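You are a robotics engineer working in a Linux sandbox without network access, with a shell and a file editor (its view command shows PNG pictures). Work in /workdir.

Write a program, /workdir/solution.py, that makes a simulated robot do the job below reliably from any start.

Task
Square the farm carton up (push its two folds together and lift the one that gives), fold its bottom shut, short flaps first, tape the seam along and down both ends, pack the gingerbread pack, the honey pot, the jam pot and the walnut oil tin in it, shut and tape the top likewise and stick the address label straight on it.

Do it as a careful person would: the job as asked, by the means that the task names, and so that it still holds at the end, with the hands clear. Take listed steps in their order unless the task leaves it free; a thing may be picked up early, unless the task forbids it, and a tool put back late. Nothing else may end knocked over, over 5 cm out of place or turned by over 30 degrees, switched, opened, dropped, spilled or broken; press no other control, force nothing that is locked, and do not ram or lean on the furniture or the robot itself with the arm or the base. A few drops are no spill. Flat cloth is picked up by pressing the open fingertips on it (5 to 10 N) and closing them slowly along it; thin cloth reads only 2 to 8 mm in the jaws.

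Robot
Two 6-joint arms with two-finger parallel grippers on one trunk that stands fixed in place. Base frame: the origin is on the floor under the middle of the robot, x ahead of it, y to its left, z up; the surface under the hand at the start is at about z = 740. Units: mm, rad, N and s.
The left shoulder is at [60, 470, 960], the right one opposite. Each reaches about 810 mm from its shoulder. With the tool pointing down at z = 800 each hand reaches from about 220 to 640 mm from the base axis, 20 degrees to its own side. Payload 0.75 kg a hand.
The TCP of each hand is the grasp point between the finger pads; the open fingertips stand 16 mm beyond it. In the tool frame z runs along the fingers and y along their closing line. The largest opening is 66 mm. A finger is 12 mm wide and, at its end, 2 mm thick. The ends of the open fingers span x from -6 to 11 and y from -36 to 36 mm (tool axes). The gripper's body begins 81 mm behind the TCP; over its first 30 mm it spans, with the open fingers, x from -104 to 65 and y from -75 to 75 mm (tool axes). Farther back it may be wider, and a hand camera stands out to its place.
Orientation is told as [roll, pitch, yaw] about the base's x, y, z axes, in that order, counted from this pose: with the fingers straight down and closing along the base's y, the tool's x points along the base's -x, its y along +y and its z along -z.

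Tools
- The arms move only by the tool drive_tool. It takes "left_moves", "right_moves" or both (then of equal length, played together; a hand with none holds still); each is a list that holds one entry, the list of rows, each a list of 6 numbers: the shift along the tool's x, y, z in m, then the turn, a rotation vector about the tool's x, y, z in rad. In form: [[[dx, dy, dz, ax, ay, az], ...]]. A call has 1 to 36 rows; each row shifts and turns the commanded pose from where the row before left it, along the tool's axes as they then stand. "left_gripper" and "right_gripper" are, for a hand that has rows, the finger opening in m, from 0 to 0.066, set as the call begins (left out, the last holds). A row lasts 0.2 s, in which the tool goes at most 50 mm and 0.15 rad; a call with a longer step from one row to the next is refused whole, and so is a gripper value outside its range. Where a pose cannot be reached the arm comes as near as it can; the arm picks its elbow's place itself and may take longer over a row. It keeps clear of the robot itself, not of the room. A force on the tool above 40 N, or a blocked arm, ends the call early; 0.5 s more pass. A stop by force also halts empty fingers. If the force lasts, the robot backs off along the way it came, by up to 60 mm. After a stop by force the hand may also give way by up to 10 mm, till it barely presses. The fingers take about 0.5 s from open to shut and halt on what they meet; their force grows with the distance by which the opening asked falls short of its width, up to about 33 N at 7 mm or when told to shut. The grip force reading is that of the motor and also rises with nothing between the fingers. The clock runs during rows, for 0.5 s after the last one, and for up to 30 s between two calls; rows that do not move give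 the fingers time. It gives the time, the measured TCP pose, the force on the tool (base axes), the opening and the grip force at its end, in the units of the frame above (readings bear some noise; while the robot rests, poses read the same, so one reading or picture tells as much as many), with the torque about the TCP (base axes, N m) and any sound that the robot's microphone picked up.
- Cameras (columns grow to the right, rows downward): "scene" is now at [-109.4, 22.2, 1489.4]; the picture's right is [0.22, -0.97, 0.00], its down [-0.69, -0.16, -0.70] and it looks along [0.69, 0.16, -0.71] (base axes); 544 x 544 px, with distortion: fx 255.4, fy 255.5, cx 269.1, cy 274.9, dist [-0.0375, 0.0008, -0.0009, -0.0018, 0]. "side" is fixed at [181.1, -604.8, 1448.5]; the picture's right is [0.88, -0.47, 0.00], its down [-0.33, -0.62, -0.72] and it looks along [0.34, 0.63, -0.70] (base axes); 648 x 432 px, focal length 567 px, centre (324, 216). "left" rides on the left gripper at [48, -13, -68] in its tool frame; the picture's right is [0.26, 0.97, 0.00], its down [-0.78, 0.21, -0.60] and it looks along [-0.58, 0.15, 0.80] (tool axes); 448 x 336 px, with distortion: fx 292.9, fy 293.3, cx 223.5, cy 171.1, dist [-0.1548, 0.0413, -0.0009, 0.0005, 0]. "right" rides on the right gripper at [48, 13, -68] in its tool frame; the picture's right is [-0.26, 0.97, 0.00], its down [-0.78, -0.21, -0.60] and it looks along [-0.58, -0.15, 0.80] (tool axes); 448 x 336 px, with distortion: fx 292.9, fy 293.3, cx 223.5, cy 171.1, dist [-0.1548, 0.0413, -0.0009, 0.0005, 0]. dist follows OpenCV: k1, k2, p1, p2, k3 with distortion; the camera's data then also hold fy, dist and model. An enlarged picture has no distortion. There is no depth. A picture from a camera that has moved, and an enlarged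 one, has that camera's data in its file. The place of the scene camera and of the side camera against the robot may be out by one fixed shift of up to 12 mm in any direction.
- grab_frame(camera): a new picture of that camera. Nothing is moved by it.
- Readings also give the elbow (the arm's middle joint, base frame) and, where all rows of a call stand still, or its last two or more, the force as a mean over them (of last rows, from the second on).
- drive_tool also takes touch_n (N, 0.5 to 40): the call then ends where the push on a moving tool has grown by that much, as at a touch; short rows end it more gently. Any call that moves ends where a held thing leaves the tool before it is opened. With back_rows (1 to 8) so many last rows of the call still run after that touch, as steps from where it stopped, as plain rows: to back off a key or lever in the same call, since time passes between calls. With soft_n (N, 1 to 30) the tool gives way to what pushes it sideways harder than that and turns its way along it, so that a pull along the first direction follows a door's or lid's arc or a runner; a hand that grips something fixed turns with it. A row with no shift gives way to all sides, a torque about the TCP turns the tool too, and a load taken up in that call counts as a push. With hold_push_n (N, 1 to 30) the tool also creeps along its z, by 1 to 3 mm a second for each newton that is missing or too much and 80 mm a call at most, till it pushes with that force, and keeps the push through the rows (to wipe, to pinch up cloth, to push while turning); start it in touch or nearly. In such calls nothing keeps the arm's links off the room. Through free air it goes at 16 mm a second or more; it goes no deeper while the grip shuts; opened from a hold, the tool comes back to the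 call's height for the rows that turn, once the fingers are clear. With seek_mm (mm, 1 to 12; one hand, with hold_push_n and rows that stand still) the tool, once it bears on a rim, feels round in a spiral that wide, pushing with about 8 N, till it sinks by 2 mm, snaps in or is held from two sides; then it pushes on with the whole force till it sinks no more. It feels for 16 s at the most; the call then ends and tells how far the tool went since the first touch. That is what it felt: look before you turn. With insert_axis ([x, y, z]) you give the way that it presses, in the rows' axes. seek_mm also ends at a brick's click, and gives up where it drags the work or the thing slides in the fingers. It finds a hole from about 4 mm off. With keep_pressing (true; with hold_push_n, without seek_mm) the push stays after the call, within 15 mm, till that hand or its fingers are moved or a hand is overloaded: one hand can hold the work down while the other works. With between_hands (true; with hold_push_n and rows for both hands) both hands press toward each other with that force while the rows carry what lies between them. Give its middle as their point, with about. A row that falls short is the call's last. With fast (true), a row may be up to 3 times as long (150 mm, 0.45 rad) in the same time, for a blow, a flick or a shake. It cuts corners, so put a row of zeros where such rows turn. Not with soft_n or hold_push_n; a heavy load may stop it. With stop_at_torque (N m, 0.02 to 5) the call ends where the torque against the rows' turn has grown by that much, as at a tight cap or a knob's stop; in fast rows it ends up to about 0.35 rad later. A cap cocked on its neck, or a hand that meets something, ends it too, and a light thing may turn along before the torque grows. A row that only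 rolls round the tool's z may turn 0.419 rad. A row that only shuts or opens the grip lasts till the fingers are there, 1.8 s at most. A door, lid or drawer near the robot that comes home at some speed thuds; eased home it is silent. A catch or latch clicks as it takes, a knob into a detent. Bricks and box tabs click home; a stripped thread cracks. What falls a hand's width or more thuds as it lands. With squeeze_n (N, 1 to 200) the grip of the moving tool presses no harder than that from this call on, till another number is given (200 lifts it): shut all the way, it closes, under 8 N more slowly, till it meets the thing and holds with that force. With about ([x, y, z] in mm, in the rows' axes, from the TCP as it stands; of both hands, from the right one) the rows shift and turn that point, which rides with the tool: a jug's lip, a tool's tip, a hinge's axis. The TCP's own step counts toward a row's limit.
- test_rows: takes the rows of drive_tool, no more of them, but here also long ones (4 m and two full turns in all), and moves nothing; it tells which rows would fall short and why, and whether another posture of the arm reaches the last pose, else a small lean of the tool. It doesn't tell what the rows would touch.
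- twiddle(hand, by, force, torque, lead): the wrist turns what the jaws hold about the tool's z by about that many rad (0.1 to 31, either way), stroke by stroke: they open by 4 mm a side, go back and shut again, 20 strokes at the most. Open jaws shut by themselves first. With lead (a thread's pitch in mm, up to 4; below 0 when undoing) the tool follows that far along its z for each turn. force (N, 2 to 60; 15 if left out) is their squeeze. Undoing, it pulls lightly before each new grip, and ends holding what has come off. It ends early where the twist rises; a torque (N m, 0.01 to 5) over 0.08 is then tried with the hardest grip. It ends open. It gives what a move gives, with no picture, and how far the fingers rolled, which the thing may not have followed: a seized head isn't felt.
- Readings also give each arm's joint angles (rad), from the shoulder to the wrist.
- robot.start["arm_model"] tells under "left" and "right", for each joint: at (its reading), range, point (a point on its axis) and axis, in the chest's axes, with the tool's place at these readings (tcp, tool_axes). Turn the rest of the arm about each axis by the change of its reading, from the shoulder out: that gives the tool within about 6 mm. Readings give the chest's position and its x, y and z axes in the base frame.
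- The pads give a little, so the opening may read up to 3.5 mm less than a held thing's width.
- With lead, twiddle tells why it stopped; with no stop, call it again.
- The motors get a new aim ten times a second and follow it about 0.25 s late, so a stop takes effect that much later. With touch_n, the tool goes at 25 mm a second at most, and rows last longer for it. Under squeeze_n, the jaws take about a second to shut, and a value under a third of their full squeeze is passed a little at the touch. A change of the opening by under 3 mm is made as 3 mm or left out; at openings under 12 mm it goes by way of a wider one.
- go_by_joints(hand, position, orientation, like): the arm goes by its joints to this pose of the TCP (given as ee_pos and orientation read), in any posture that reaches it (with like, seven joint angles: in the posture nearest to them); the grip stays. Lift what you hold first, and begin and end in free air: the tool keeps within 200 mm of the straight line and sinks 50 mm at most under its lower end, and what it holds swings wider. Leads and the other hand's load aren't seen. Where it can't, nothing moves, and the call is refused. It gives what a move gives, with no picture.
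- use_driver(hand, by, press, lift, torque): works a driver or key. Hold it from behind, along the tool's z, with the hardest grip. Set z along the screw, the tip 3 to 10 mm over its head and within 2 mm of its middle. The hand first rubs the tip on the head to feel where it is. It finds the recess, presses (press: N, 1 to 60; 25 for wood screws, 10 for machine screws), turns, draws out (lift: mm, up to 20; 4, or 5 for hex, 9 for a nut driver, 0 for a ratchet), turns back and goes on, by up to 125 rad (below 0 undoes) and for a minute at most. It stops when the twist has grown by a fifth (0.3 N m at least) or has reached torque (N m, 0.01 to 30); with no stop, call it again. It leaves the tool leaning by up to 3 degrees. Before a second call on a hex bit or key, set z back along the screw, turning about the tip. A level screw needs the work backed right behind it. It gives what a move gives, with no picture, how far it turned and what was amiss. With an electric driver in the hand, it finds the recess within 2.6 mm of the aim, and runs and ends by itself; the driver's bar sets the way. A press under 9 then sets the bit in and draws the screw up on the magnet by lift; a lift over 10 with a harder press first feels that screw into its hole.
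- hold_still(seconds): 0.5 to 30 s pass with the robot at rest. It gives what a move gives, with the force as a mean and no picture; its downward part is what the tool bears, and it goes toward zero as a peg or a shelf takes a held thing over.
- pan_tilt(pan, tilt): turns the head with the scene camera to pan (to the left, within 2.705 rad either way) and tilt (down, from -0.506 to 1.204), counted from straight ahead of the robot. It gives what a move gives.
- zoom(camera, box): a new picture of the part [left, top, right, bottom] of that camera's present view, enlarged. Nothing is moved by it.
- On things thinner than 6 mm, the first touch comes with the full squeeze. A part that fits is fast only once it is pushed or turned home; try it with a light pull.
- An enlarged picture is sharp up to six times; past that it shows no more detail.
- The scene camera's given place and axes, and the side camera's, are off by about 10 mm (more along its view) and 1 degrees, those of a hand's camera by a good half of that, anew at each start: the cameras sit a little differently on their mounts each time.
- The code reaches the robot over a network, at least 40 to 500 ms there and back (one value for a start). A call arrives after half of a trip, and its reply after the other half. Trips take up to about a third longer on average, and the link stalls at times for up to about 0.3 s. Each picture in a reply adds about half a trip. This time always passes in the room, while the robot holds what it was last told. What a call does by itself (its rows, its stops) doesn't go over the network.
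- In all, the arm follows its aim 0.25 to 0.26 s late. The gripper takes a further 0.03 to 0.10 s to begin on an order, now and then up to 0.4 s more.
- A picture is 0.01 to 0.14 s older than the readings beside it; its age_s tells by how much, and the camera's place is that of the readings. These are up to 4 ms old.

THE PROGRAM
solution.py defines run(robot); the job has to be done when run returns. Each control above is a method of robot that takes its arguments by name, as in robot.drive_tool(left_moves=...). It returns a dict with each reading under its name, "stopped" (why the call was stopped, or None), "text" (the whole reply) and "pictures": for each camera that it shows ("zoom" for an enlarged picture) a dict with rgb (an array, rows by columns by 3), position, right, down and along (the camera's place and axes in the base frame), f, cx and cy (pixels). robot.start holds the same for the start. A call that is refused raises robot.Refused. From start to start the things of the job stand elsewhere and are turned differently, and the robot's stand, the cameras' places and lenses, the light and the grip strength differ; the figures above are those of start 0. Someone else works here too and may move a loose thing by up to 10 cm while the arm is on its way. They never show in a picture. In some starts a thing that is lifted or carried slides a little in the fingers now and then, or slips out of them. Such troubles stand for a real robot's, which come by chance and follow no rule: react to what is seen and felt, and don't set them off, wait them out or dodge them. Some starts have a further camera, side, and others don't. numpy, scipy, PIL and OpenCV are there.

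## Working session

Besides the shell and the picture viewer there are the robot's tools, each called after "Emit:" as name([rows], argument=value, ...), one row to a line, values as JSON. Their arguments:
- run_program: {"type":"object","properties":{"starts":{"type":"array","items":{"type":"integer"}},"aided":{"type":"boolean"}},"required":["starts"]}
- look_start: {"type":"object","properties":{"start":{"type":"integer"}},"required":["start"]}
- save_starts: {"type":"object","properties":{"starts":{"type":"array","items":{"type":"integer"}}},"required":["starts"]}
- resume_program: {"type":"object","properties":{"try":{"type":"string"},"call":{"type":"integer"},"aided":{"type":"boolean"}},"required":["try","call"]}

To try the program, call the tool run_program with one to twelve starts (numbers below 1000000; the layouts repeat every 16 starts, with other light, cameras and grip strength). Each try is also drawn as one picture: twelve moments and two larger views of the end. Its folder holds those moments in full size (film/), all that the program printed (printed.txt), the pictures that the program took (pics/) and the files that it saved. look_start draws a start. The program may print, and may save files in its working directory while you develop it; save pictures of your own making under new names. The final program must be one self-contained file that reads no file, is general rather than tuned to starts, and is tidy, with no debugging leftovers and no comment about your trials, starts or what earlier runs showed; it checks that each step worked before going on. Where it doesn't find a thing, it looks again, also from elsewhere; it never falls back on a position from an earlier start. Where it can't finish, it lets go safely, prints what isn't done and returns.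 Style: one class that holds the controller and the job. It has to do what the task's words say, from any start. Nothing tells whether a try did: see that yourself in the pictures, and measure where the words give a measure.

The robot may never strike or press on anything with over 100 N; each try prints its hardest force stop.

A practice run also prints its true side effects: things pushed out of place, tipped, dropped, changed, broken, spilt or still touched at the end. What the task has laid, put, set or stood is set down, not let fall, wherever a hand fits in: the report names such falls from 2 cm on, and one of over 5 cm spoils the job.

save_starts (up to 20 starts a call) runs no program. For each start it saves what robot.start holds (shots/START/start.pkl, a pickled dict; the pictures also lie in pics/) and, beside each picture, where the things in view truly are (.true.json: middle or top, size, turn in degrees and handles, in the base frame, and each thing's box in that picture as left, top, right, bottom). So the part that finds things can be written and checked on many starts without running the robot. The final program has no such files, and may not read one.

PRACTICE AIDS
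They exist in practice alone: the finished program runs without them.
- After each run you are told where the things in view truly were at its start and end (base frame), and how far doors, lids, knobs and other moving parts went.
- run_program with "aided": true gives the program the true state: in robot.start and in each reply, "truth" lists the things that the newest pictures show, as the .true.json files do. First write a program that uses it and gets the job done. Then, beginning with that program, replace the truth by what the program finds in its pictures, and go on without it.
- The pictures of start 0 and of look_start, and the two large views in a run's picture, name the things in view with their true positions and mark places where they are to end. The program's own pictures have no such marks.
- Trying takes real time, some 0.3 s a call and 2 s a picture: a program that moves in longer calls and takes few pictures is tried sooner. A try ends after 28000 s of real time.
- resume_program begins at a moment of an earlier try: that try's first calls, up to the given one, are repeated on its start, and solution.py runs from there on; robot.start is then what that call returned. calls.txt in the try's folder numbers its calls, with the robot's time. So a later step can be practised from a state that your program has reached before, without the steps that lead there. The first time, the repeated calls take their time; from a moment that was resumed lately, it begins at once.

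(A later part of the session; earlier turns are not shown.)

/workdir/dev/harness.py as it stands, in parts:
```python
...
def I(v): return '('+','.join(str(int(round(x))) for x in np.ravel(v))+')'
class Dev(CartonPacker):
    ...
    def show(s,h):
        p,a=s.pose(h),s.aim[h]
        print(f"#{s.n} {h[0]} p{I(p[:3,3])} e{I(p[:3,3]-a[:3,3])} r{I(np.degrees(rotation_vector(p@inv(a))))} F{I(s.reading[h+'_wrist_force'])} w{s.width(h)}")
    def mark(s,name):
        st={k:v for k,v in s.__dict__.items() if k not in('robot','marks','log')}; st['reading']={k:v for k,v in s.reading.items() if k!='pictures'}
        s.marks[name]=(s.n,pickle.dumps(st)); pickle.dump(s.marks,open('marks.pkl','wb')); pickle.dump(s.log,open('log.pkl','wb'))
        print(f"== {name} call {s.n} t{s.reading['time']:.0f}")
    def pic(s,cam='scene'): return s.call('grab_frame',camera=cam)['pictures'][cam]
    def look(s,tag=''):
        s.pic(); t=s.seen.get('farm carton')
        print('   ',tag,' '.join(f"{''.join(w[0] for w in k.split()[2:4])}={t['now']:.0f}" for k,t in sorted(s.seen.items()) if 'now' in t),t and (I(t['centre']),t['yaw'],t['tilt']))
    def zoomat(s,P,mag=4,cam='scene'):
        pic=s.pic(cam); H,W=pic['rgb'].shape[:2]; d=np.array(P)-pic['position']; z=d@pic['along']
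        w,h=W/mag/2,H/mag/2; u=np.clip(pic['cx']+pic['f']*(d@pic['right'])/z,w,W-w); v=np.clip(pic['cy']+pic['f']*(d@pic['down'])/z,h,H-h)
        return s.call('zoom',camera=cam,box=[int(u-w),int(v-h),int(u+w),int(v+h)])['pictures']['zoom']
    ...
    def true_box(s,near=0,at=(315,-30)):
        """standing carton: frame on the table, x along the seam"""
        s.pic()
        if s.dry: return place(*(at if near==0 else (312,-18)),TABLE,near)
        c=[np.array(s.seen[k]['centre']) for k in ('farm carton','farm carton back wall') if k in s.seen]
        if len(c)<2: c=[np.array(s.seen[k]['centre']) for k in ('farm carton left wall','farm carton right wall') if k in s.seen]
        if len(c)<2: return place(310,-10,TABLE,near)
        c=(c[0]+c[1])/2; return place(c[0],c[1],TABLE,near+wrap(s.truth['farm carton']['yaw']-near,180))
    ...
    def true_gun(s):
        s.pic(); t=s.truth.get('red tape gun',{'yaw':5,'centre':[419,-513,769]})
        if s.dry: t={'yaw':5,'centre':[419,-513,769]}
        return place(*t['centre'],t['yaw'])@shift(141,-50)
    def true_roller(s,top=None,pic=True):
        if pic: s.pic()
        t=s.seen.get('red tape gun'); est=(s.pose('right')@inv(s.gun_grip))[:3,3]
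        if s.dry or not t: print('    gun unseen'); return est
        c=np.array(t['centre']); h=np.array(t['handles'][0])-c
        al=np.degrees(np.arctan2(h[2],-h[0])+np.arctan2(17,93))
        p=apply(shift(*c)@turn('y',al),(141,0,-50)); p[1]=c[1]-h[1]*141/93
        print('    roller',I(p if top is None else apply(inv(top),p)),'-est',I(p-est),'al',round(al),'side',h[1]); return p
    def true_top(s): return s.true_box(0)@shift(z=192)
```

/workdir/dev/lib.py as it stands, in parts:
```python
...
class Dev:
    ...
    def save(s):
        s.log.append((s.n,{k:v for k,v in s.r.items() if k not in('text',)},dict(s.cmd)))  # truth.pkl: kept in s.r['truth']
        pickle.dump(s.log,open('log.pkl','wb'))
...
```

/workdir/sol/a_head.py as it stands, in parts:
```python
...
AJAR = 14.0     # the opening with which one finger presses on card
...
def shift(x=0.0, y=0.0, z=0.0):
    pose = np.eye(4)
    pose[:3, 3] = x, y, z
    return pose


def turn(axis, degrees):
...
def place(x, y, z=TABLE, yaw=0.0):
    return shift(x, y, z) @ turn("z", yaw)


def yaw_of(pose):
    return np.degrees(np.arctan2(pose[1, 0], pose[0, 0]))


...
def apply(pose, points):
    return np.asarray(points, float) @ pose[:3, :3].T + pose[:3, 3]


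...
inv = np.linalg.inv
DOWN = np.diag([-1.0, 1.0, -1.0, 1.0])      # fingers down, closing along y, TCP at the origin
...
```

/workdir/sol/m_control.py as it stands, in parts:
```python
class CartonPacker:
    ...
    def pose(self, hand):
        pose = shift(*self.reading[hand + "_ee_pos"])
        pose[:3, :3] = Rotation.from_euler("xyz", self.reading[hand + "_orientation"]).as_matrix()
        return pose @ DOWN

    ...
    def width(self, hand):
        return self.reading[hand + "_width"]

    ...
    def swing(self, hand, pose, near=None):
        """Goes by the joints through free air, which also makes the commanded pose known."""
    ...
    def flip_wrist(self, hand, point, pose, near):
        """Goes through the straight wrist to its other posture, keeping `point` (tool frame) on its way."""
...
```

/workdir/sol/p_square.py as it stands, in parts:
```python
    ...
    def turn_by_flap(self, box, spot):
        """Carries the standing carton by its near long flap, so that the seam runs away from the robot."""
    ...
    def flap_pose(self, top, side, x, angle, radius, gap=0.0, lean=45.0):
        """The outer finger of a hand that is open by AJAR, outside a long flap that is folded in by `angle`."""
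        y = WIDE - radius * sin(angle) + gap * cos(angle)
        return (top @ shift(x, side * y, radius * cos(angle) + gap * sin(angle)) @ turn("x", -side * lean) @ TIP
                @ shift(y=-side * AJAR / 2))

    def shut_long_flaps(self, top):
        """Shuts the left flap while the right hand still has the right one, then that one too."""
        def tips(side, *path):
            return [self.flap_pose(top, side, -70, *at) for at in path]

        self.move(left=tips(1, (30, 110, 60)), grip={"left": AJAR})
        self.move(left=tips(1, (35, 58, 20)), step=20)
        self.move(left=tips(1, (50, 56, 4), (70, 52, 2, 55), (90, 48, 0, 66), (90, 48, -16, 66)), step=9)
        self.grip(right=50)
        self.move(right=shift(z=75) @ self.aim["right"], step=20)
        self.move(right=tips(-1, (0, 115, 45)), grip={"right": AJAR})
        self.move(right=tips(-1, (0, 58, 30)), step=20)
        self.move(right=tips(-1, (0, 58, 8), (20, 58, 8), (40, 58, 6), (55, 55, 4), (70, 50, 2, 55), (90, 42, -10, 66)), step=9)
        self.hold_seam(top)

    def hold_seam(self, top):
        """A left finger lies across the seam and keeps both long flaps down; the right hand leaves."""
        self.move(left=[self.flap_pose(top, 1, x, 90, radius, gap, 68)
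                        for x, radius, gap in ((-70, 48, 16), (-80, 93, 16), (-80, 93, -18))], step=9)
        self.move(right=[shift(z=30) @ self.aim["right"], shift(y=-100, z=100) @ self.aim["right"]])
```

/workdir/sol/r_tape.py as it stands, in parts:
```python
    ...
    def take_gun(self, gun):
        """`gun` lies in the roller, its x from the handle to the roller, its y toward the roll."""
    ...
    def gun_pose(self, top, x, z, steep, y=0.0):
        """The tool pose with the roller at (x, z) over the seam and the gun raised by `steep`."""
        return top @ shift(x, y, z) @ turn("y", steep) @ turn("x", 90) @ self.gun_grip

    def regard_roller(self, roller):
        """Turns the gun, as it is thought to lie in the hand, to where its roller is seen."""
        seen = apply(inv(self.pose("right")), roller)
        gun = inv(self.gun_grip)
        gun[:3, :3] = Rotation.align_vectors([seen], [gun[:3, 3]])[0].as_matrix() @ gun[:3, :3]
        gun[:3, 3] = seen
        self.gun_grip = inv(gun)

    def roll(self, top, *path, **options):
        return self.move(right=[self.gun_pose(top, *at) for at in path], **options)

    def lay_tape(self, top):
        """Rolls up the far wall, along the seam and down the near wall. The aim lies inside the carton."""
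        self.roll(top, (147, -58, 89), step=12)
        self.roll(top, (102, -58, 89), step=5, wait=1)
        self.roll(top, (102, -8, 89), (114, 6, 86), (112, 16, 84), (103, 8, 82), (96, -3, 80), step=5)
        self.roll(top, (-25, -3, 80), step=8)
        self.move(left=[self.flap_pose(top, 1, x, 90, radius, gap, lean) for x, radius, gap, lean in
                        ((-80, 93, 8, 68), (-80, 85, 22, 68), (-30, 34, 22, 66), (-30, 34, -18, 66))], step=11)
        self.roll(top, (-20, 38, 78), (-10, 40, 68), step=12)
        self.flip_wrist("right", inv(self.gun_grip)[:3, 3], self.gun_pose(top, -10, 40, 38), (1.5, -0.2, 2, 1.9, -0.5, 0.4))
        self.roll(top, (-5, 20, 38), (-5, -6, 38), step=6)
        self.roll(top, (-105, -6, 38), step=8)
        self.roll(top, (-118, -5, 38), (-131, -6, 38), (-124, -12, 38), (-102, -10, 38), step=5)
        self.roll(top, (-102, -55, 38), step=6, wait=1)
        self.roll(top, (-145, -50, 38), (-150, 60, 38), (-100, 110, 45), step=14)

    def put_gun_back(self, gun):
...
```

Emit:
resume_program(try="046_start12", call=82, aided=true)

```text
start 12: the program crashed; ended at 281 s after 54 calls; force stops 0; side effects: fp carton back bottom is still touched; fp gun is still touched; picture: runs/052_start12/film.png
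truly, at the start (base frame, mm): farm carton middle [400.0, -40.0, 742.0], turned -90.0 degrees; gingerbread pack middle [360.0, 322.0, 761.0], turned -69.0 degrees; farm carton inside top [350.0, -40.0, 823.0], turned -90.0 degrees; honey pot middle [310.0, -380.0, 769.0], turned -90.0 degrees; jam pot middle [384.0, -382.0, 769.0], turned -62.0 degrees; walnut oil tin middle [252.0, 181.0, 774.0], turned 102.0 degrees; address label middle [498.0, 200.0, 815.0], turned -90.0 degrees; label feeder middle [531.0, 200.0, 777.0], turned -90.0 degrees; farm carton left wall middle [400.0, -10.0, 748.0], turned to 2.0 degrees (shut 90.0, open 0.0); farm carton left bottom flap middle [308.0, -10.0, 748.0], turned to 0.0 degrees (shut 90.0, open 0.0); farm carton left top flap middle [492.0, -10.0, 748.0], turned to 0.0 degrees (shut 90.0, open 0.0); farm carton front bottom flap middle [304.0, -40.0, 742.0], turned to 0.0 degrees (shut 90.0, open 0.0); farm carton front top flap middle [496.0, -40.0, 742.0], turned to 0.0 degrees (shut 90.0, open 0.0); farm carton back bottom flap middle [304.0, -200.0, 751.0], turned to 0.0 degrees (shut 90.0, open 0.0); farm carton back wall middle [400.0, -200.0, 751.0], turned to 178.0 degrees (shut 90.0, open 0.0); farm carton back top flap middle [496.0, -200.0, 751.0], turned to 0.0 degrees (shut 90.0, open 0.0)
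truly, at the end (base frame, mm): farm carton middle [330.0, -150.0, 876.0], turned 0.0 degrees; gingerbread pack middle [360.0, 322.0, 761.0], turned -69.0 degrees; farm carton inside top [330.0, -68.0, 926.0], turned 0.0 degrees; honey pot middle [310.0, -380.0, 769.0], turned -90.0 degrees; jam pot middle [559.0, -379.0, 769.0], turned -63.0 degrees; walnut oil tin middle [252.0, 181.0, 774.0], turned 102.0 degrees; address label middle [498.0, 200.0, 815.0], turned -90.0 degrees; farm carton back bottom flap middle [332.0, -27.0, 933.0], turned to 88.5 degrees (shut 90.0, open 0.0); farm carton left bottom flap middle [260.0, -68.0, 928.0], turned to 89.6 degrees (shut 90.0, open 0.0); farm carton back wall middle [332.0, 14.0, 876.0], turned to 90.7 degrees (shut 90.0, open 0.0); red tape gun middle [160.0, -64.0, 1195.0], turned -7.0 degrees; farm carton left wall middle [219.0, -68.0, 876.0], turned to 89.3 degrees (shut 90.0, open 0.0); farm carton front bottom flap middle [330.0, -119.0, 959.0], turned to 48.6 degrees (shut 90.0, open 0.0); farm carton right bottom flap middle [402.0, -67.0, 928.0], turned to 89.6 degrees (shut 90.0, open 0.0); farm carton back top flap middle [332.0, 17.0, 780.0], turned to -4.0 degrees (shut 90.0, open 0.0); farm carton right wall middle [443.0, -68.0, 876.0], turned to 89.3 degrees (shut 90.0, open 0.0)
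truly, parts that move: farm carton left wall turns from 90 (shut) to 0 (open) degrees: 2 at the start, 2 to 89.3 on the way, 89.3 at the end; farm carton left bottom flap turns from 90 (shut) to 0 (open) degrees: 0 at the start, 0 to 90 on the way, 89.6 at the end; farm carton left top flap turns from 90 (shut) to 0 (open) degrees: 0 at the start, 0 to 0 on the way, 0 at the end; farm carton front bottom flap turns from 90 (shut) to 0 (open) degrees: 0 at the start, -1.4 to 87.3 on the way, 48.6 at the end; farm carton front top flap turns from 90 (shut) to 0 (open) degrees: 0 at the start, 0 to 2 on the way, 0.7 at the end; farm carton back bottom flap turns from 90 (shut) to 0 (open) degrees: 0 at the start, 0 to 90.3 on the way, 88.5 at the end; farm carton back wall turns from 90 (shut) to 0 (open) degrees: 178 at the start, 90.7 to 178 on the way, 90.7 at the end; farm carton back top flap turns from 90 (shut) to 0 (open) degrees: 0 at the start, -4.7 to 2.8 on the way, -4 at the end
roller (11,5,15) -est (31,-6,2) al 71 side -4.0
#119 l p(292,-4,951) e(2,-3,24) r(-3,0,0) F(-3,1,19) w11.2
     bb=90 bt=-5 bw=91 fb=49 lb=90 lw=89 rb=90 rw=89 ('(316,-153,876)', -3.0, 90)
#121 r p(266,-56,1176) e(2,3,3) r(1,0,0) F(8,8,0) w21.7
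    roller (-5,-8,42) -est (3,-13,-1) al 68 side 2.0
#123 r p(170,-55,1130) e(1,2,5) r(0,-3,1) F(1,-7,-8) w21.7
    roller (-2,3,54) -est (-1,-2,1) al 35 side -1.0
#125 r p(176,-54,1086) e(2,3,8) r(-1,-4,1) F(0,0,3) w21.7
    roller (8,6,16) -est (0,0,3) al 33 side -2.0
#127 r p(73,-51,1088) e(-1,4,10) r(1,-4,2) F(4,-7,-4) w21.7
    roller (-96,4,16) -est (-1,-6,2) al 35 side -1.0
#129 r p(67,-50,1090) e(-10,5,16) r(2,-3,3) F(-12,8,1) w21.8
    roller (-111,5,10) -est (-6,-13,-2) al 38 side -1.0
#131 r p(57,-44,1066) e(-19,11,37) r(3,-8,6) F(-16,3,21) w21.8
    roller (-104,5,8) -est (0,-30,7) al 29 side 2.0
#133 r p(102,-53,1221) e(4,3,11) r(1,-3,0) F(-1,2,-9) w21.7
    roller (-90,-20,129) -est (-3,-27,1) al 43 side 9.0
     bb=88 bt=-4 bw=91 fb=49 lb=90 lw=89 rb=90 rw=89 ('(330,-150,876)', 0.0, 90)
== taped call 135 t281
Traceback (most recent call last):
  File "solution.py", line 592, in run
    d.put_gun_back(g); d.move(left=[shift(z=40)@d.aim['left'],shift(y=200,z=100)@d.aim['left']]); d.look(); print(d.seen.get('red tape gun'))
    ~~~~~~~~~~~~~~^^^
  File "solution.py", line 484, in put_gun_back
    self.swing("right", shift(z=230) @ grasp, (0, -0.5, 2.4, 0, 1, 0))
    ~~~~~~~~~~^^^^^^^^^^^^^^^^^^^^^^^^^^^^^^^^^^^^^^^^^^^^^^^^^^^^^^^^
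  File "solution.py", line 188, in swing
    reply = self.call("go_by_joints", hand=hand, position=sent[:3, 3].tolist(),
  File "solution.py", line 515, in call
    n=len(s.heard); r=super().call(control,**k); s.n+=1; s.note(r)
                      ~~~~~~~~~~~~^^^^^^^^^^^^^
  File "solution.py", line 158, in call
    reply = getattr(self.robot, control)(**arguments)
Refused: it found no way there; nothing moved
```

```bash
cd /workdir; head -18 runs/052_start12/printed.txt; ls runs/052_start12/pics | grep png | tr '\n' ' '; python3 - <<'E'
from PIL import Image
import glob
fs=sorted(glob.glob('runs/052_start12/pics/*_scene.png'))[1:10]
M=Image.new('RGB',(1500,1200))
for i,f in enumerate(fs): M.paste(Image.open(f).crop((180,110,380,270)).resize((500,400),Image.BICUBIC),(i%3*500,i//3*400))
M.save('tmp/m.png')
E
```

```text
     bb=90 bt=1 bw=91 fb=49 ft=1 lb=90 lt=0 lw=89 rb=90 ('(316,-141,882)', -1.0, 90)
#100 l p(236,-38,953) e(-3,-6,26) r(-3,-1,0) F(-1,-1,19) w10.8
== shut call 100 t217
(318,-60,932) -1.0
    roller (133,-12,17) -est (-8,-23,-7) al 83 side 6.0
== gun call 110 t236
#111 r p(496,-59,1084) e(1,4,6) r(2,1,-1) F(0,0,0) w21.7
    roller (142,12,-51) -est (-2,-1,0) al 91 side -6.0
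#113 r p(457,-62,1086) e(7,0,8) r(2,-2,0) F(18,7,-2) w22.4
    roller (127,8,-53) -est (12,0,-2) al 84 side -6.0
  #115 ['heard: rip']
#115 r p(417,-63,1156) e(5,-2,21) r(3,-3,0) F(13,5,6) w21.8
    roller (119,11,17) -est (7,2,-1) al 75 side -8.0
  #117 ['heard: snap']
#117 r p(292,-58,1152) e(0,1,17) r(3,-1,0) F(7,5,4) w23.9
    roller (11,5,15) -est (31,-6,2) al 71 side -4.0
#119 l p(292,-4,951) e(2,-3,24) r(-3,0,0) F(-3,1,19) w11.2
     bb=90 bt=-5 bw=91 fb=49 lb=90 lw=89 rb=90 rw=89 ('(316,-153,876)', -3.0, 90)
110_zoom.png 112_scene.png 118_scene.png 131_scene.png 132_scene.png 133_scene.png 142_scene.png 144_scene.png 146_scene.png 148_scene.png 150_scene.png 152_scene.png 154_scene.png 156_scene.png 158_scene.png 160_scene.png 162_scene.png 164_scene.png 166_scene.png 167_scene.png 
```

View /workdir/tmp/m.png

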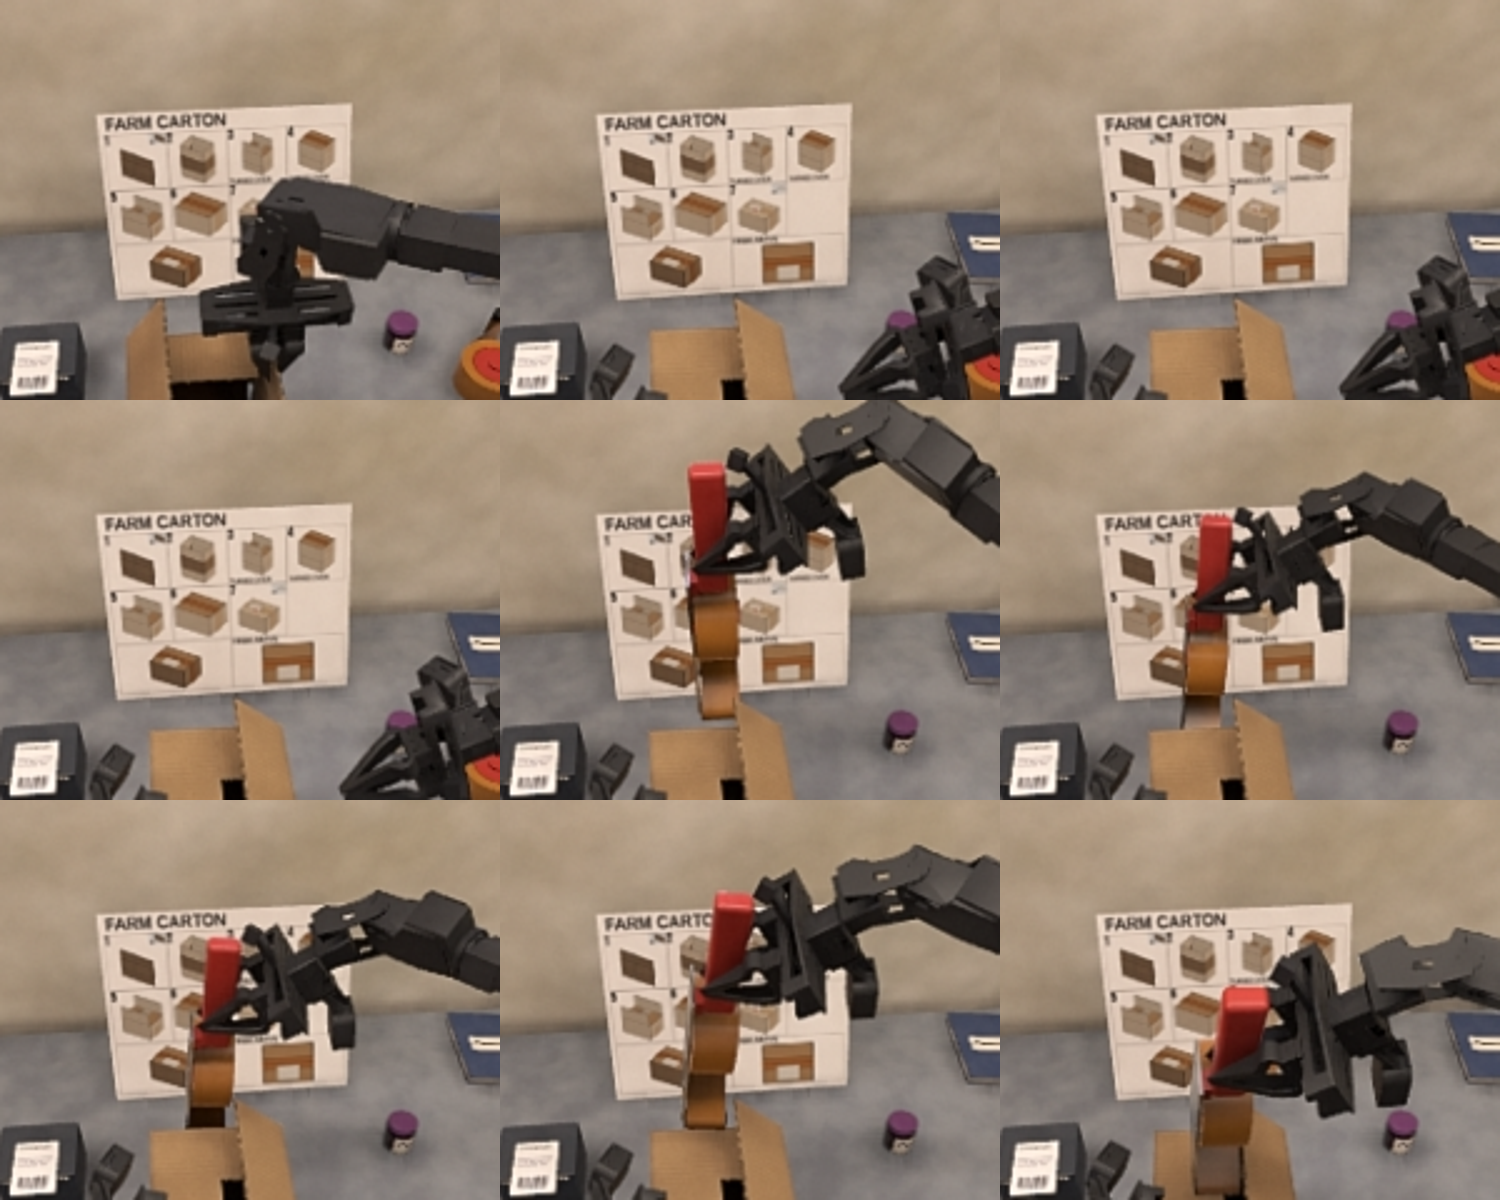

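```bash
cd /workdir
python3 - <<'E'
s=open('sol/r_tape.py').read()
s=s.replace("((-80, 93, 8, 68), (-80, 85, 22, 68), (-30, 34, 22, 66), (-30, 34, -18, 66))","((-80, 93, 12, 60), (-80, 85, 26, 60), (-30, 36, 26, 55), (-30, 36, -11, 55))")
s=s.replace('''        self.swing("right", shift(z=230) @ grasp, (0, -0.5, 2.4, 0, 1, 0))
''','''        self.flip_wrist("right", (0, 0, 0), place(330, -330, 1120, 45) @ turn("y", -32) @ DOWN, (0.5, -0.5, 2, 0, 1, 0))
        self.move(right=shift(z=230) @ grasp)
''')
s=s.replace('''        self.roll(top, (-118, -5, 38), (-131, -6, 38), (-124, -12, 38), (-102, -10, 38), step=5)
        self.roll(top, (-102, -55, 38), step=6, wait=1)''','''        self.roll(top, (-120, -5, 38), (-137, -5, 38), (-128, -10, 38), (-110, -6, 38), step=5)
        self.roll(top, (-110, -52, 38), step=6, wait=1)''')
open('sol/r_tape.py','w').write(s)
s=open('sol/p_square.py').read()
s=s.replace("(70, 52, 2, 55), (90, 48, 0, 66), (90, 48, -16, 66))","(70, 52, 2, 50), (90, 48, 0, 55), (90, 48, -10, 55))")
s=s.replace("(70, 50, 2, 55), (90, 42, -10, 66))","(70, 50, 2, 50), (90, 44, -9, 55))")
s=s.replace('''gap, 68)
                        for x, radius, gap in ((-70, 48, 16), (-80, 93, 16), (-80, 93, -18))]''','''gap, 58)
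                        for x, radius, gap in ((-70, 48, 18), (-80, 95, 18), (-80, 95, -10))]''')
open('sol/p_square.py','w').write(s)
s=open('dev/harness.py').read()
s+='''    def trace(s,fn,*a,after=None,**k):
        mv=s.move; v=s.verbose; s.verbose=2
        def move(*a,**k):
            r=mv(*a,**k); (after or (lambda k:s.look()))(k); return r
        s.move=move
        try: return fn(*a,**k)
        finally: del s.move; s.verbose=v
'''
open('dev/harness.py','w').write(s)
E
cat > tmp/e.py <<'E'
def run(robot):
    d=Dev(robot,'046_start12','locked'); d.verbose=1
    d.swing('left',place(300,260,1100)@DOWN)
    d.turn_by_flap(d.true_box(-90),place(312,-28,yaw=4)); d.look(); d.mark('turned')
    top=d.true_top(); d.shut_long_flaps(top); d.look(); d.show('left'); d.mark('shut')
    if not d.dry and d.seen['farm carton front bottom flap']['now']<80: return
    top=d.true_top(); print(I(top[:3,3]),yaw_of(top))
    g=d.true_gun(); d.gun=g; d.take_gun(g)
    d.move(right=[d.gun_pose(top,170,40,45,-260),d.gun_pose(top,155,25,70,-120),d.gun_pose(top,145,20,80)],step=25,wait=1)
    d.regard_roller(d.true_roller(top)); d.mark('gun')
    def after(k):
        if 'right' in k: d.true_roller(top); print('      box',d.seen.get('farm carton',{}).get('centre'))
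        else: d.look()
    d.trace(d.lay_tape,top,after=after); d.look(); d.mark('taped')
    d.put_gun_back(g); d.move(left=[shift(z=40)@d.aim['left'],shift(y=200,z=100)@d.aim['left']]); d.look(); print(d.seen.get('red tape gun'))
    d.zoomat(apply(top,(-30,0,0)),5);d.zoomat(apply(top,(0,0,0)),4,'side'); d.mark('bottom')
E
dev/b 12 < tmp/e.py
```

```text
dry ok
resume 046_start12 82
```

Emit:
resume_program(try="046_start12", call=82, aided=true)

```text
start 12: the program ran to its end; ended at 215 s after 18 calls; force stops 1, the hardest at 43 N; side effects: fp carton back bottom is still touched; fp carton front bottom is still touched; picture: runs/053_start12/film.png
truly, at the start (base frame, mm): farm carton middle [400.0, -40.0, 742.0], turned -90.0 degrees; gingerbread pack middle [360.0, 322.0, 761.0], turned -69.0 degrees; farm carton inside top [350.0, -40.0, 823.0], turned -90.0 degrees; honey pot middle [310.0, -380.0, 769.0], turned -90.0 degrees; jam pot middle [384.0, -382.0, 769.0], turned -62.0 degrees; walnut oil tin middle [252.0, 181.0, 774.0], turned 102.0 degrees; address label middle [498.0, 200.0, 815.0], turned -90.0 degrees; label feeder middle [531.0, 200.0, 777.0], turned -90.0 degrees; farm carton left wall middle [400.0, -10.0, 748.0], turned to 2.0 degrees (shut 90.0, open 0.0); farm carton left bottom flap middle [308.0, -10.0, 748.0], turned to 0.0 degrees (shut 90.0, open 0.0); farm carton left top flap middle [492.0, -10.0, 748.0], turned to 0.0 degrees (shut 90.0, open 0.0); farm carton front bottom flap middle [304.0, -40.0, 742.0], turned to 0.0 degrees (shut 90.0, open 0.0); farm carton front top flap middle [496.0, -40.0, 742.0], turned to 0.0 degrees (shut 90.0, open 0.0); farm carton back bottom flap middle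 [304.0, -200.0, 751.0], turned to 0.0 degrees (shut 90.0, open 0.0); farm carton back wall middle [400.0, -200.0, 751.0], turned to 178.0 degrees (shut 90.0, open 0.0); farm carton back top flap middle [496.0, -200.0, 751.0], turned to 0.0 degrees (shut 90.0, open 0.0)
truly, at the end (base frame, mm): farm carton middle [320.0, -118.0, 877.0], turned 1.0 degrees; gingerbread pack middle [360.0, 322.0, 761.0], turned -69.0 degrees; farm carton inside top [319.0, -37.0, 926.0], turned 1.0 degrees; honey pot middle [310.0, -380.0, 769.0], turned -90.0 degrees; jam pot middle [559.0, -379.0, 769.0], turned -63.0 degrees; walnut oil tin middle [252.0, 181.0, 774.0], turned 102.0 degrees; address label middle [498.0, 200.0, 815.0], turned -90.0 degrees; farm carton left bottom flap middle [251.0, -39.0, 928.0], turned to 89.7 degrees (shut 90.0, open 0.0); farm carton front bottom flap middle [319.0, -78.0, 934.0], turned to 88.3 degrees (shut 90.0, open 0.0); farm carton back bottom flap middle [324.0, 5.0, 933.0], turned to 88.9 degrees (shut 90.0, open 0.0); farm carton left wall middle [210.0, -38.0, 876.0], turned to 87.6 degrees (shut 90.0, open 0.0); farm carton back wall middle [324.0, 45.0, 877.0], turned to 92.4 degrees (shut 90.0, open 0.0); farm carton right bottom flap middle [393.0, -34.0, 929.0], turned to 89.7 degrees (shut 90.0, open 0.0); farm carton left top flap middle [211.0, -38.0, 784.0], turned to 0.0 degrees (shut 90.0, open 0.0); farm carton front top flap middle [321.0, -115.0, 780.0], turned to 4.7 degrees (shut 90.0, open 0.0); farm carton back top flap middle [324.0, 46.0, 781.0], turned to -1.4 degrees (shut 90.0, open 0.0)
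truly, parts that move: farm carton left wall turns from 90 (shut) to 0 (open) degrees: 2 at the start, 2 to 88.2 on the way, 87.6 at the end; farm carton left bottom flap turns from 90 (shut) to 0 (open) degrees: 0 at the start, 0 to 90 on the way, 89.7 at the end; farm carton left top flap turns from 90 (shut) to 0 (open) degrees: 0 at the start, 0 to 0 on the way, 0 at the end; farm carton front bottom flap turns from 90 (shut) to 0 (open) degrees: 0 at the start, -1.4 to 90.3 on the way, 88.3 at the end; farm carton front top flap turns from 90 (shut) to 0 (open) degrees: 0 at the start, 0 to 5.6 on the way, 4.7 at the end; farm carton back bottom flap turns from 90 (shut) to 0 (open) degrees: 0 at the start, 0 to 90.3 on the way, 88.9 at the end; farm carton back wall turns from 90 (shut) to 0 (open) degrees: 178 at the start, 91.8 to 178 on the way, 92.4 at the end; farm carton back top flap turns from 90 (shut) to 0 (open) degrees: 0 at the start, -2.7 to 0.8 on the way, -1.4 at the end
     bb=39 bw=92 fb=1 ft=1 lb=84 lw=88 rb=88 rt=-0 rw=88 ('(317,-113,878)', 0.0, 90)
== turned call 89 t193
  #99 STOPPED stopped in row 9 (left hand): the force on the tool passed its limit at 43 N (the readings are from after the 
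#99 l p(257,1,953) e(0,0,0) r(0,0,0) F(4,-2,3) w13.4
#99 r p(255,-81,952) e(0,0,0) r(0,0,0) F(0,-5,4) w14.6
     bb=89 bt=-1 bw=92 fb=88 ft=5 lb=90 lt=0 lw=88 rb=90 ('(320,-118,877)', 1.0, 90)
```

```bash
cd /workdir; python3 - <<'E'
from PIL import Image
import glob
fs=sorted(glob.glob('runs/053_start12/pics/*.png'))[-2:]
M=Image.new('RGB',(1400,600))
M.paste(Image.open(fs[0]).crop((190,190,365,340)).resize((700,600),Image.BICUBIC),(0,0))
M.paste(Image.open(fs[1]).crop((200,100,480,340)).resize((700,600),Image.BICUBIC),(700,0))
M.save('tmp/m.png')
E
```

```text
(no output)
```

View /workdir/tmp/m.png

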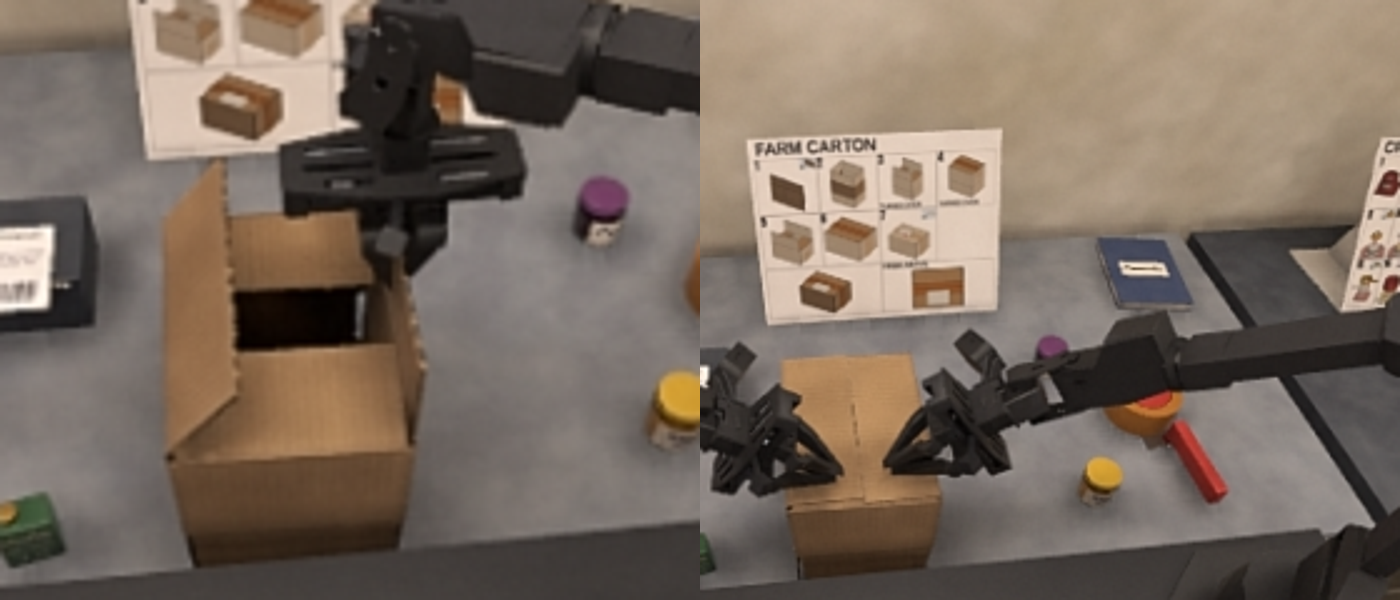

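```bash
cd /workdir; python3 - <<'E'
s=open('sol/p_square.py').read()
s=s.replace("return [self.flap_pose(top, side, -70, *at) for at in path]","return [self.flap_pose(top, side, -35 - 35 * side, *at) for at in path]")
open('sol/p_square.py','w').write(s)
s=open('tmp/e.py').read().split('\n')
s[1]="    d=Dev(robot,'053_start12','turned'); d.verbose=1"
del s[2:4]
open('tmp/e.py','w').write('\n'.join(s))
E
dev/b 12 < tmp/e.py
```

```text
dry ok
resume 053_start12 89
```

Emit:
resume_program(try="053_start12", call=89, aided=true)

```text
start 12: the program ran to its end; ended at 218 s after 12 calls; force stops 1, the hardest at 42 N; side effects: fp carton front bottom is still touched; fp carton back bottom is still touched; picture: runs/054_start12/film.png
truly, at the start (base frame, mm): farm carton middle [400.0, -40.0, 742.0], turned -90.0 degrees; gingerbread pack middle [360.0, 322.0, 761.0], turned -69.0 degrees; farm carton inside top [350.0, -40.0, 823.0], turned -90.0 degrees; honey pot middle [310.0, -380.0, 769.0], turned -90.0 degrees; jam pot middle [384.0, -382.0, 769.0], turned -62.0 degrees; walnut oil tin middle [252.0, 181.0, 774.0], turned 102.0 degrees; address label middle [498.0, 200.0, 815.0], turned -90.0 degrees; label feeder middle [531.0, 200.0, 777.0], turned -90.0 degrees; farm carton left wall middle [400.0, -10.0, 748.0], turned to 2.0 degrees (shut 90.0, open 0.0); farm carton left bottom flap middle [308.0, -10.0, 748.0], turned to 0.0 degrees (shut 90.0, open 0.0); farm carton left top flap middle [492.0, -10.0, 748.0], turned to 0.0 degrees (shut 90.0, open 0.0); farm carton front bottom flap middle [304.0, -40.0, 742.0], turned to 0.0 degrees (shut 90.0, open 0.0); farm carton front top flap middle [496.0, -40.0, 742.0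], turned to 0.0 degrees (shut 90.0, open 0.0); farm carton back bottom flap middle [304.0, -200.0, 751.0], turned to 0.0 degrees (shut 90.0, open 0.0); farm carton back wall middle [400.0, -200.0, 751.0], turned to 178.0 degrees (shut 90.0, open 0.0); farm carton back top flap middle [496.0, -200.0, 751.0], turned to 0.0 degrees (shut 90.0, open 0.0)
truly, at the end (base frame, mm): farm carton middle [291.0, -161.0, 908.0], turned -27.0 degrees; gingerbread pack middle [360.0, 322.0, 761.0], turned -69.0 degrees; farm carton inside top [315.0, -79.0, 952.0], turned -27.0 degrees; honey pot middle [310.0, -380.0, 769.0], turned -90.0 degrees; jam pot middle [559.0, -379.0, 769.0], turned -63.0 degrees; walnut oil tin middle [252.0, 181.0, 774.0], turned 102.0 degrees; address label middle [498.0, 200.0, 815.0], turned -90.0 degrees; farm carton front bottom flap middle [292.0, -114.0, 966.0], turned to 80.2 degrees (shut 90.0, open 0.0); farm carton left bottom flap middle [254.0, -49.0, 932.0], turned to 89.2 degrees (shut 90.0, open 0.0); farm carton right bottom flap middle [375.0, -109.0, 979.0], turned to 89.2 degrees (shut 90.0, open 0.0); farm carton back bottom flap middle [331.0, -40.0, 964.0], turned to 79.7 degrees (shut 90.0, open 0.0); farm carton left wall middle [235.0, -41.0, 869.0], turned to 89.4 degrees (shut 90.0, open 0.0); farm carton right wall middle [424.0, -136.0, 943.0], turned to 89.4 degrees (shut 90.0, open 0.0); farm carton back wall middle [367.0, -16.0, 903.0], turned to 90.6 degrees (shut 90.0, open 0.0); farm carton left top flap middle [261.0, -58.0, 782.0], turned to 0.0 degrees (shut 90.0, open 0.0); farm carton front top flap middle [319.0, -177.0, 818.0], turned to 1.4 degrees (shut 90.0, open 0.0)
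truly, parts that move: farm carton left wall turns from 90 (shut) to 0 (open) degrees: 2 at the start, 2 to 89.4 on the way, 89.4 at the end; farm carton left bottom flap turns from 90 (shut) to 0 (open) degrees: 0 at the start, 0 to 90 on the way, 89.2 at the end; farm carton left top flap turns from 90 (shut) to 0 (open) degrees: 0 at the start, 0 to 0 on the way, 0 at the end; farm carton front bottom flap turns from 90 (shut) to 0 (open) degrees: 0 at the start, -1.4 to 90.3 on the way, 80.2 at the end; farm carton front top flap turns from 90 (shut) to 0 (open) degrees: 0 at the start, 0 to 1.7 on the way, 1.4 at the end; farm carton back bottom flap turns from 90 (shut) to 0 (open) degrees: 0 at the start, 0 to 90.3 on the way, 79.7 at the end; farm carton back wall turns from 90 (shut) to 0 (open) degrees: 178 at the start, 90.5 to 178 on the way, 90.6 at the end; farm carton back top flap turns from 90 (shut) to 0 (open) degrees: 0 at the start, -0.2 to 0.5 on the way, -0.2 at the end
  #100 STOPPED stopped in row 7 (right hand): the force on the tool passed its limit at 42 N (the readings are from after the
#100 l p(237,-45,962) e(0,0,0) r(0,0,0) F(1,0,4) w13.6
#100 r p(298,-119,989) e(0,0,0) r(0,0,0) F(-4,-10,4) w14.6
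     bb=80 bw=91 fb=80 ft=1 lb=89 lt=0 lw=89 rb=89 rw=89 ('(291,-161,909)', -27.0, 92)
```

```bash
cd /workdir; python3 - <<'E'
from PIL import Image
import glob
fs=sorted(glob.glob('runs/054_start12/film/*.png')); print(fs)
M=Image.new('RGB',(1500,800))
for i,f in enumerate(fs[-8:-2]):
    im=Image.open(f); W,H=im.size
    M.paste(im.crop((W*.3,H*.36,W*.7,H*.68)).resize((500,400),Image.BICUBIC),(i%3*500,i//3*400))
M.save('tmp/m.png'); print(W,H)
E
```

```text
['runs/054_start12/film/00_176s.png', 'runs/054_start12/film/01_186s.png', 'runs/054_start12/film/02_186s.png', 'runs/054_start12/film/03_194s.png', 'runs/054_start12/film/04_194s.png', 'runs/054_start12/film/05_194s.png', 'runs/054_start12/film/06_204s.png', 'runs/054_start12/film/07_204s.png', 'runs/054_start12/film/08_215s.png', 'runs/054_start12/film/09_218s.png', 'runs/054_start12/film/10_218s.png', 'runs/054_start12/film/11_218s.png']
640 400
```

View /workdir/tmp/m.png

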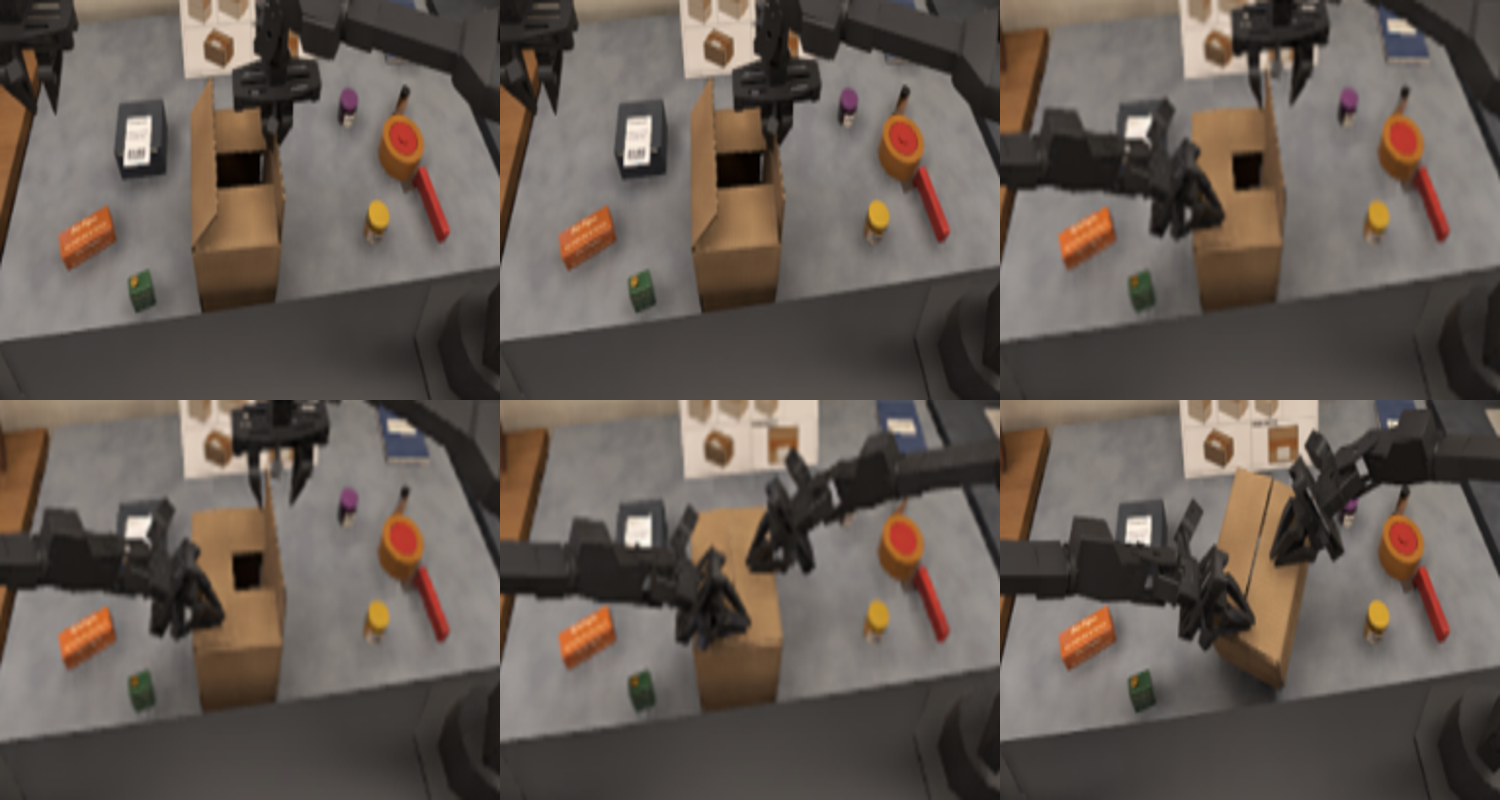

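```bash
cd /workdir
dev/b 12 <<'E'
def run(robot):
    d=Dev(robot,'053_start12','turned'); d.verbose=1; d.lenient=1
    top=d.true_top()
    def tips(*path): return [d.flap_pose(top,1,0,*at) for at in path]
    d.move(left=tips((30,110,60,60)),grip={'left':AJAR})
    for lean,gap in ((45,-10),(45,-24),(38,-24),(55,0),(55,-5),(55,-10),(55,-16),(62,-10),(62,-20)):
        d.move(left=tips((35,58,20,60),(50,56,4,55),(70,52,2,lean),(90,48,0,lean),(90,48,gap,lean)),step=9,wait=5)
        tip=apply(inv(top)@d.pose('left'),(0,d.width('left')/2+2,16)); F=d.reading['left_wrist_force']; w=d.width('left')
        d.move(left=tips((90,48,4,lean),(70,52,6,lean),(50,58,20,55)),step=9); d.pic()
        g=lambda n:d.seen.get('farm carton '+n,{})
        t2=apply(inv(top)@d.pose('left'),(0,9,16))-apply(inv(top)@d.aim['left'],(0,9,16))
        print(lean,gap,'tip',tip.round(1),I(F),w,'| bb',g('back bottom flap').get('now'),g('back wall').get('centre'),I(t2))
        if not d.dry and np.linalg.norm(t2)>7: d.zoomat(d.pose('left')[:3,3],6); d.pic('left'); break
E
```

```text
dry ok
resume 053_start12 89
```

Emit:
resume_program(try="053_start12", call=89, aided=true)

```text
start 12: the program ran to its end; ended at 264 s after 29 calls; force stops 0; side effects: fp carton front bottom is still touched; picture: runs/055_start12/film.png
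truly, at the start (base frame, mm): farm carton middle [400.0, -40.0, 742.0], turned -90.0 degrees; gingerbread pack middle [360.0, 322.0, 761.0], turned -69.0 degrees; farm carton inside top [350.0, -40.0, 823.0], turned -90.0 degrees; honey pot middle [310.0, -380.0, 769.0], turned -90.0 degrees; jam pot middle [384.0, -382.0, 769.0], turned -62.0 degrees; walnut oil tin middle [252.0, 181.0, 774.0], turned 102.0 degrees; address label middle [498.0, 200.0, 815.0], turned -90.0 degrees; label feeder middle [531.0, 200.0, 777.0], turned -90.0 degrees; farm carton left wall middle [400.0, -10.0, 748.0], turned to 2.0 degrees (shut 90.0, open 0.0); farm carton left bottom flap middle [308.0, -10.0, 748.0], turned to 0.0 degrees (shut 90.0, open 0.0); farm carton left top flap middle [492.0, -10.0, 748.0], turned to 0.0 degrees (shut 90.0, open 0.0); farm carton front bottom flap middle [304.0, -40.0, 742.0], turned to 0.0 degrees (shut 90.0, open 0.0); farm carton front top flap middle [496.0, -40.0, 742.0], turned to 0.0 degrees (shut 90.0, open 0.0); farm carton back bottom flap middle [304.0, -200.0, 751.0], turned to 0.0 degrees (shut 90.0, open 0.0); farm carton back wall middle [400.0, -200.0, 751.0], turned to 178.0 degrees (shut 90.0, open 0.0); farm carton back top flap middle [496.0, -200.0, 751.0], turned to 0.0 degrees (shut 90.0, open 0.0)
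truly, at the end (base frame, mm): farm carton middle [319.0, -113.0, 876.0], turned 1.0 degrees; gingerbread pack middle [360.0, 322.0, 761.0], turned -69.0 degrees; farm carton inside top [318.0, -31.0, 926.0], turned 1.0 degrees; honey pot middle [310.0, -380.0, 769.0], turned -90.0 degrees; jam pot middle [559.0, -379.0, 769.0], turned -63.0 degrees; walnut oil tin middle [252.0, 181.0, 774.0], turned 102.0 degrees; address label middle [498.0, 200.0, 815.0], turned -90.0 degrees; farm carton front bottom flap middle [319.0, -113.0, 973.0], turned to 0.6 degrees (shut 90.0, open 0.0); farm carton back bottom flap middle [320.0, 19.0, 957.0], turned to 51.7 degrees (shut 90.0, open 0.0); farm carton left bottom flap middle [248.0, -33.0, 931.0], turned to 86.5 degrees (shut 90.0, open 0.0); farm carton right bottom flap middle [390.0, -30.0, 930.0], turned to 88.0 degrees (shut 90.0, open 0.0); farm carton back wall middle [320.0, 51.0, 876.0], turned to 91.0 degrees (shut 90.0, open 0.0); farm carton left wall middle [207.0, -32.0, 876.0], turned to 89.0 degrees (shut 90.0, open 0.0); farm carton right wall middle [431.0, -30.0, 876.0], turned to 89.0 degrees (shut 90.0, open 0.0); farm carton front top flap middle [319.0, -113.0, 780.0], turned to 0.3 degrees (shut 90.0, open 0.0); farm carton back top flap middle [320.0, 50.0, 780.0], turned to 0.4 degrees (shut 90.0, open 0.0)
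truly, parts that move: farm carton left wall turns from 90 (shut) to 0 (open) degrees: 2 at the start, 2 to 89 on the way, 89 at the end; farm carton left bottom flap turns from 90 (shut) to 0 (open) degrees: 0 at the start, 0 to 90 on the way, 86.5 at the end; farm carton left top flap turns from 90 (shut) to 0 (open) degrees: 0 at the start, 0 to 0 on the way, 0 at the end; farm carton front bottom flap turns from 90 (shut) to 0 (open) degrees: 0 at the start, 0 to 3.9 on the way, 0.6 at the end; farm carton front top flap turns from 90 (shut) to 0 (open) degrees: 0 at the start, 0 to 1.2 on the way, 0.3 at the end; farm carton back bottom flap turns from 90 (shut) to 0 (open) degrees: 0 at the start, 0 to 90.3 on the way, 51.7 at the end; farm carton back wall turns from 90 (shut) to 0 (open) degrees: 178 at the start, 91 to 178 on the way, 91 at the end; farm carton back top flap turns from 90 (shut) to 0 (open) degrees: 0 at the start, -2.9 to 1.1 on the way, 0.4 at the end
45 -10 tip [ 1.5 29.7  6.7] (0,4,16) 12.6 | bb 48.1 [324.0, 50.0, 876.0] (2,1,-1)
45 -24 tip [ 0.5 26.9  6.3] (-4,9,25) 11.9 | bb 51.3 [324.0, 50.0, 876.0] (1,1,0)
38 -24 tip [-0.7 25.3  6.9] (-3,8,27) 12.2 | bb 52.3 [325.0, 49.0, 876.0] (2,2,0)
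55 0 tip [ 2.1 31.5  7.3] (4,-2,10) 12.6 | bb 51.9 [324.0, 50.0, 876.0] (1,2,-1)
55 -5 tip [ 1.7 30.8  6.2] (1,2,12) 12.5 | bb 51.7 [322.0, 50.0, 876.0] (2,0,2)
55 -10 tip [ 2.4 30.3  6. ] (2,5,14) 12.3 | bb 51.7 [321.0, 50.0, 876.0] (2,1,1)
55 -16 tip [ 2.3 29.5  5.7] (-1,5,19) 11.9 | bb 51.7 [320.0, 50.0, 876.0] (1,1,-1)
62 -10 tip [ 3.2 31.6  5.4] (0,3,14) 12.0 | bb 51.7 [320.0, 50.0, 876.0] (1,1,-1)
62 -20 tip [ 3.8 30.   5.2] (-2,7,19) 11.5 | bb 51.7 [320.0, 51.0, 876.0] (1,2,-1)
```

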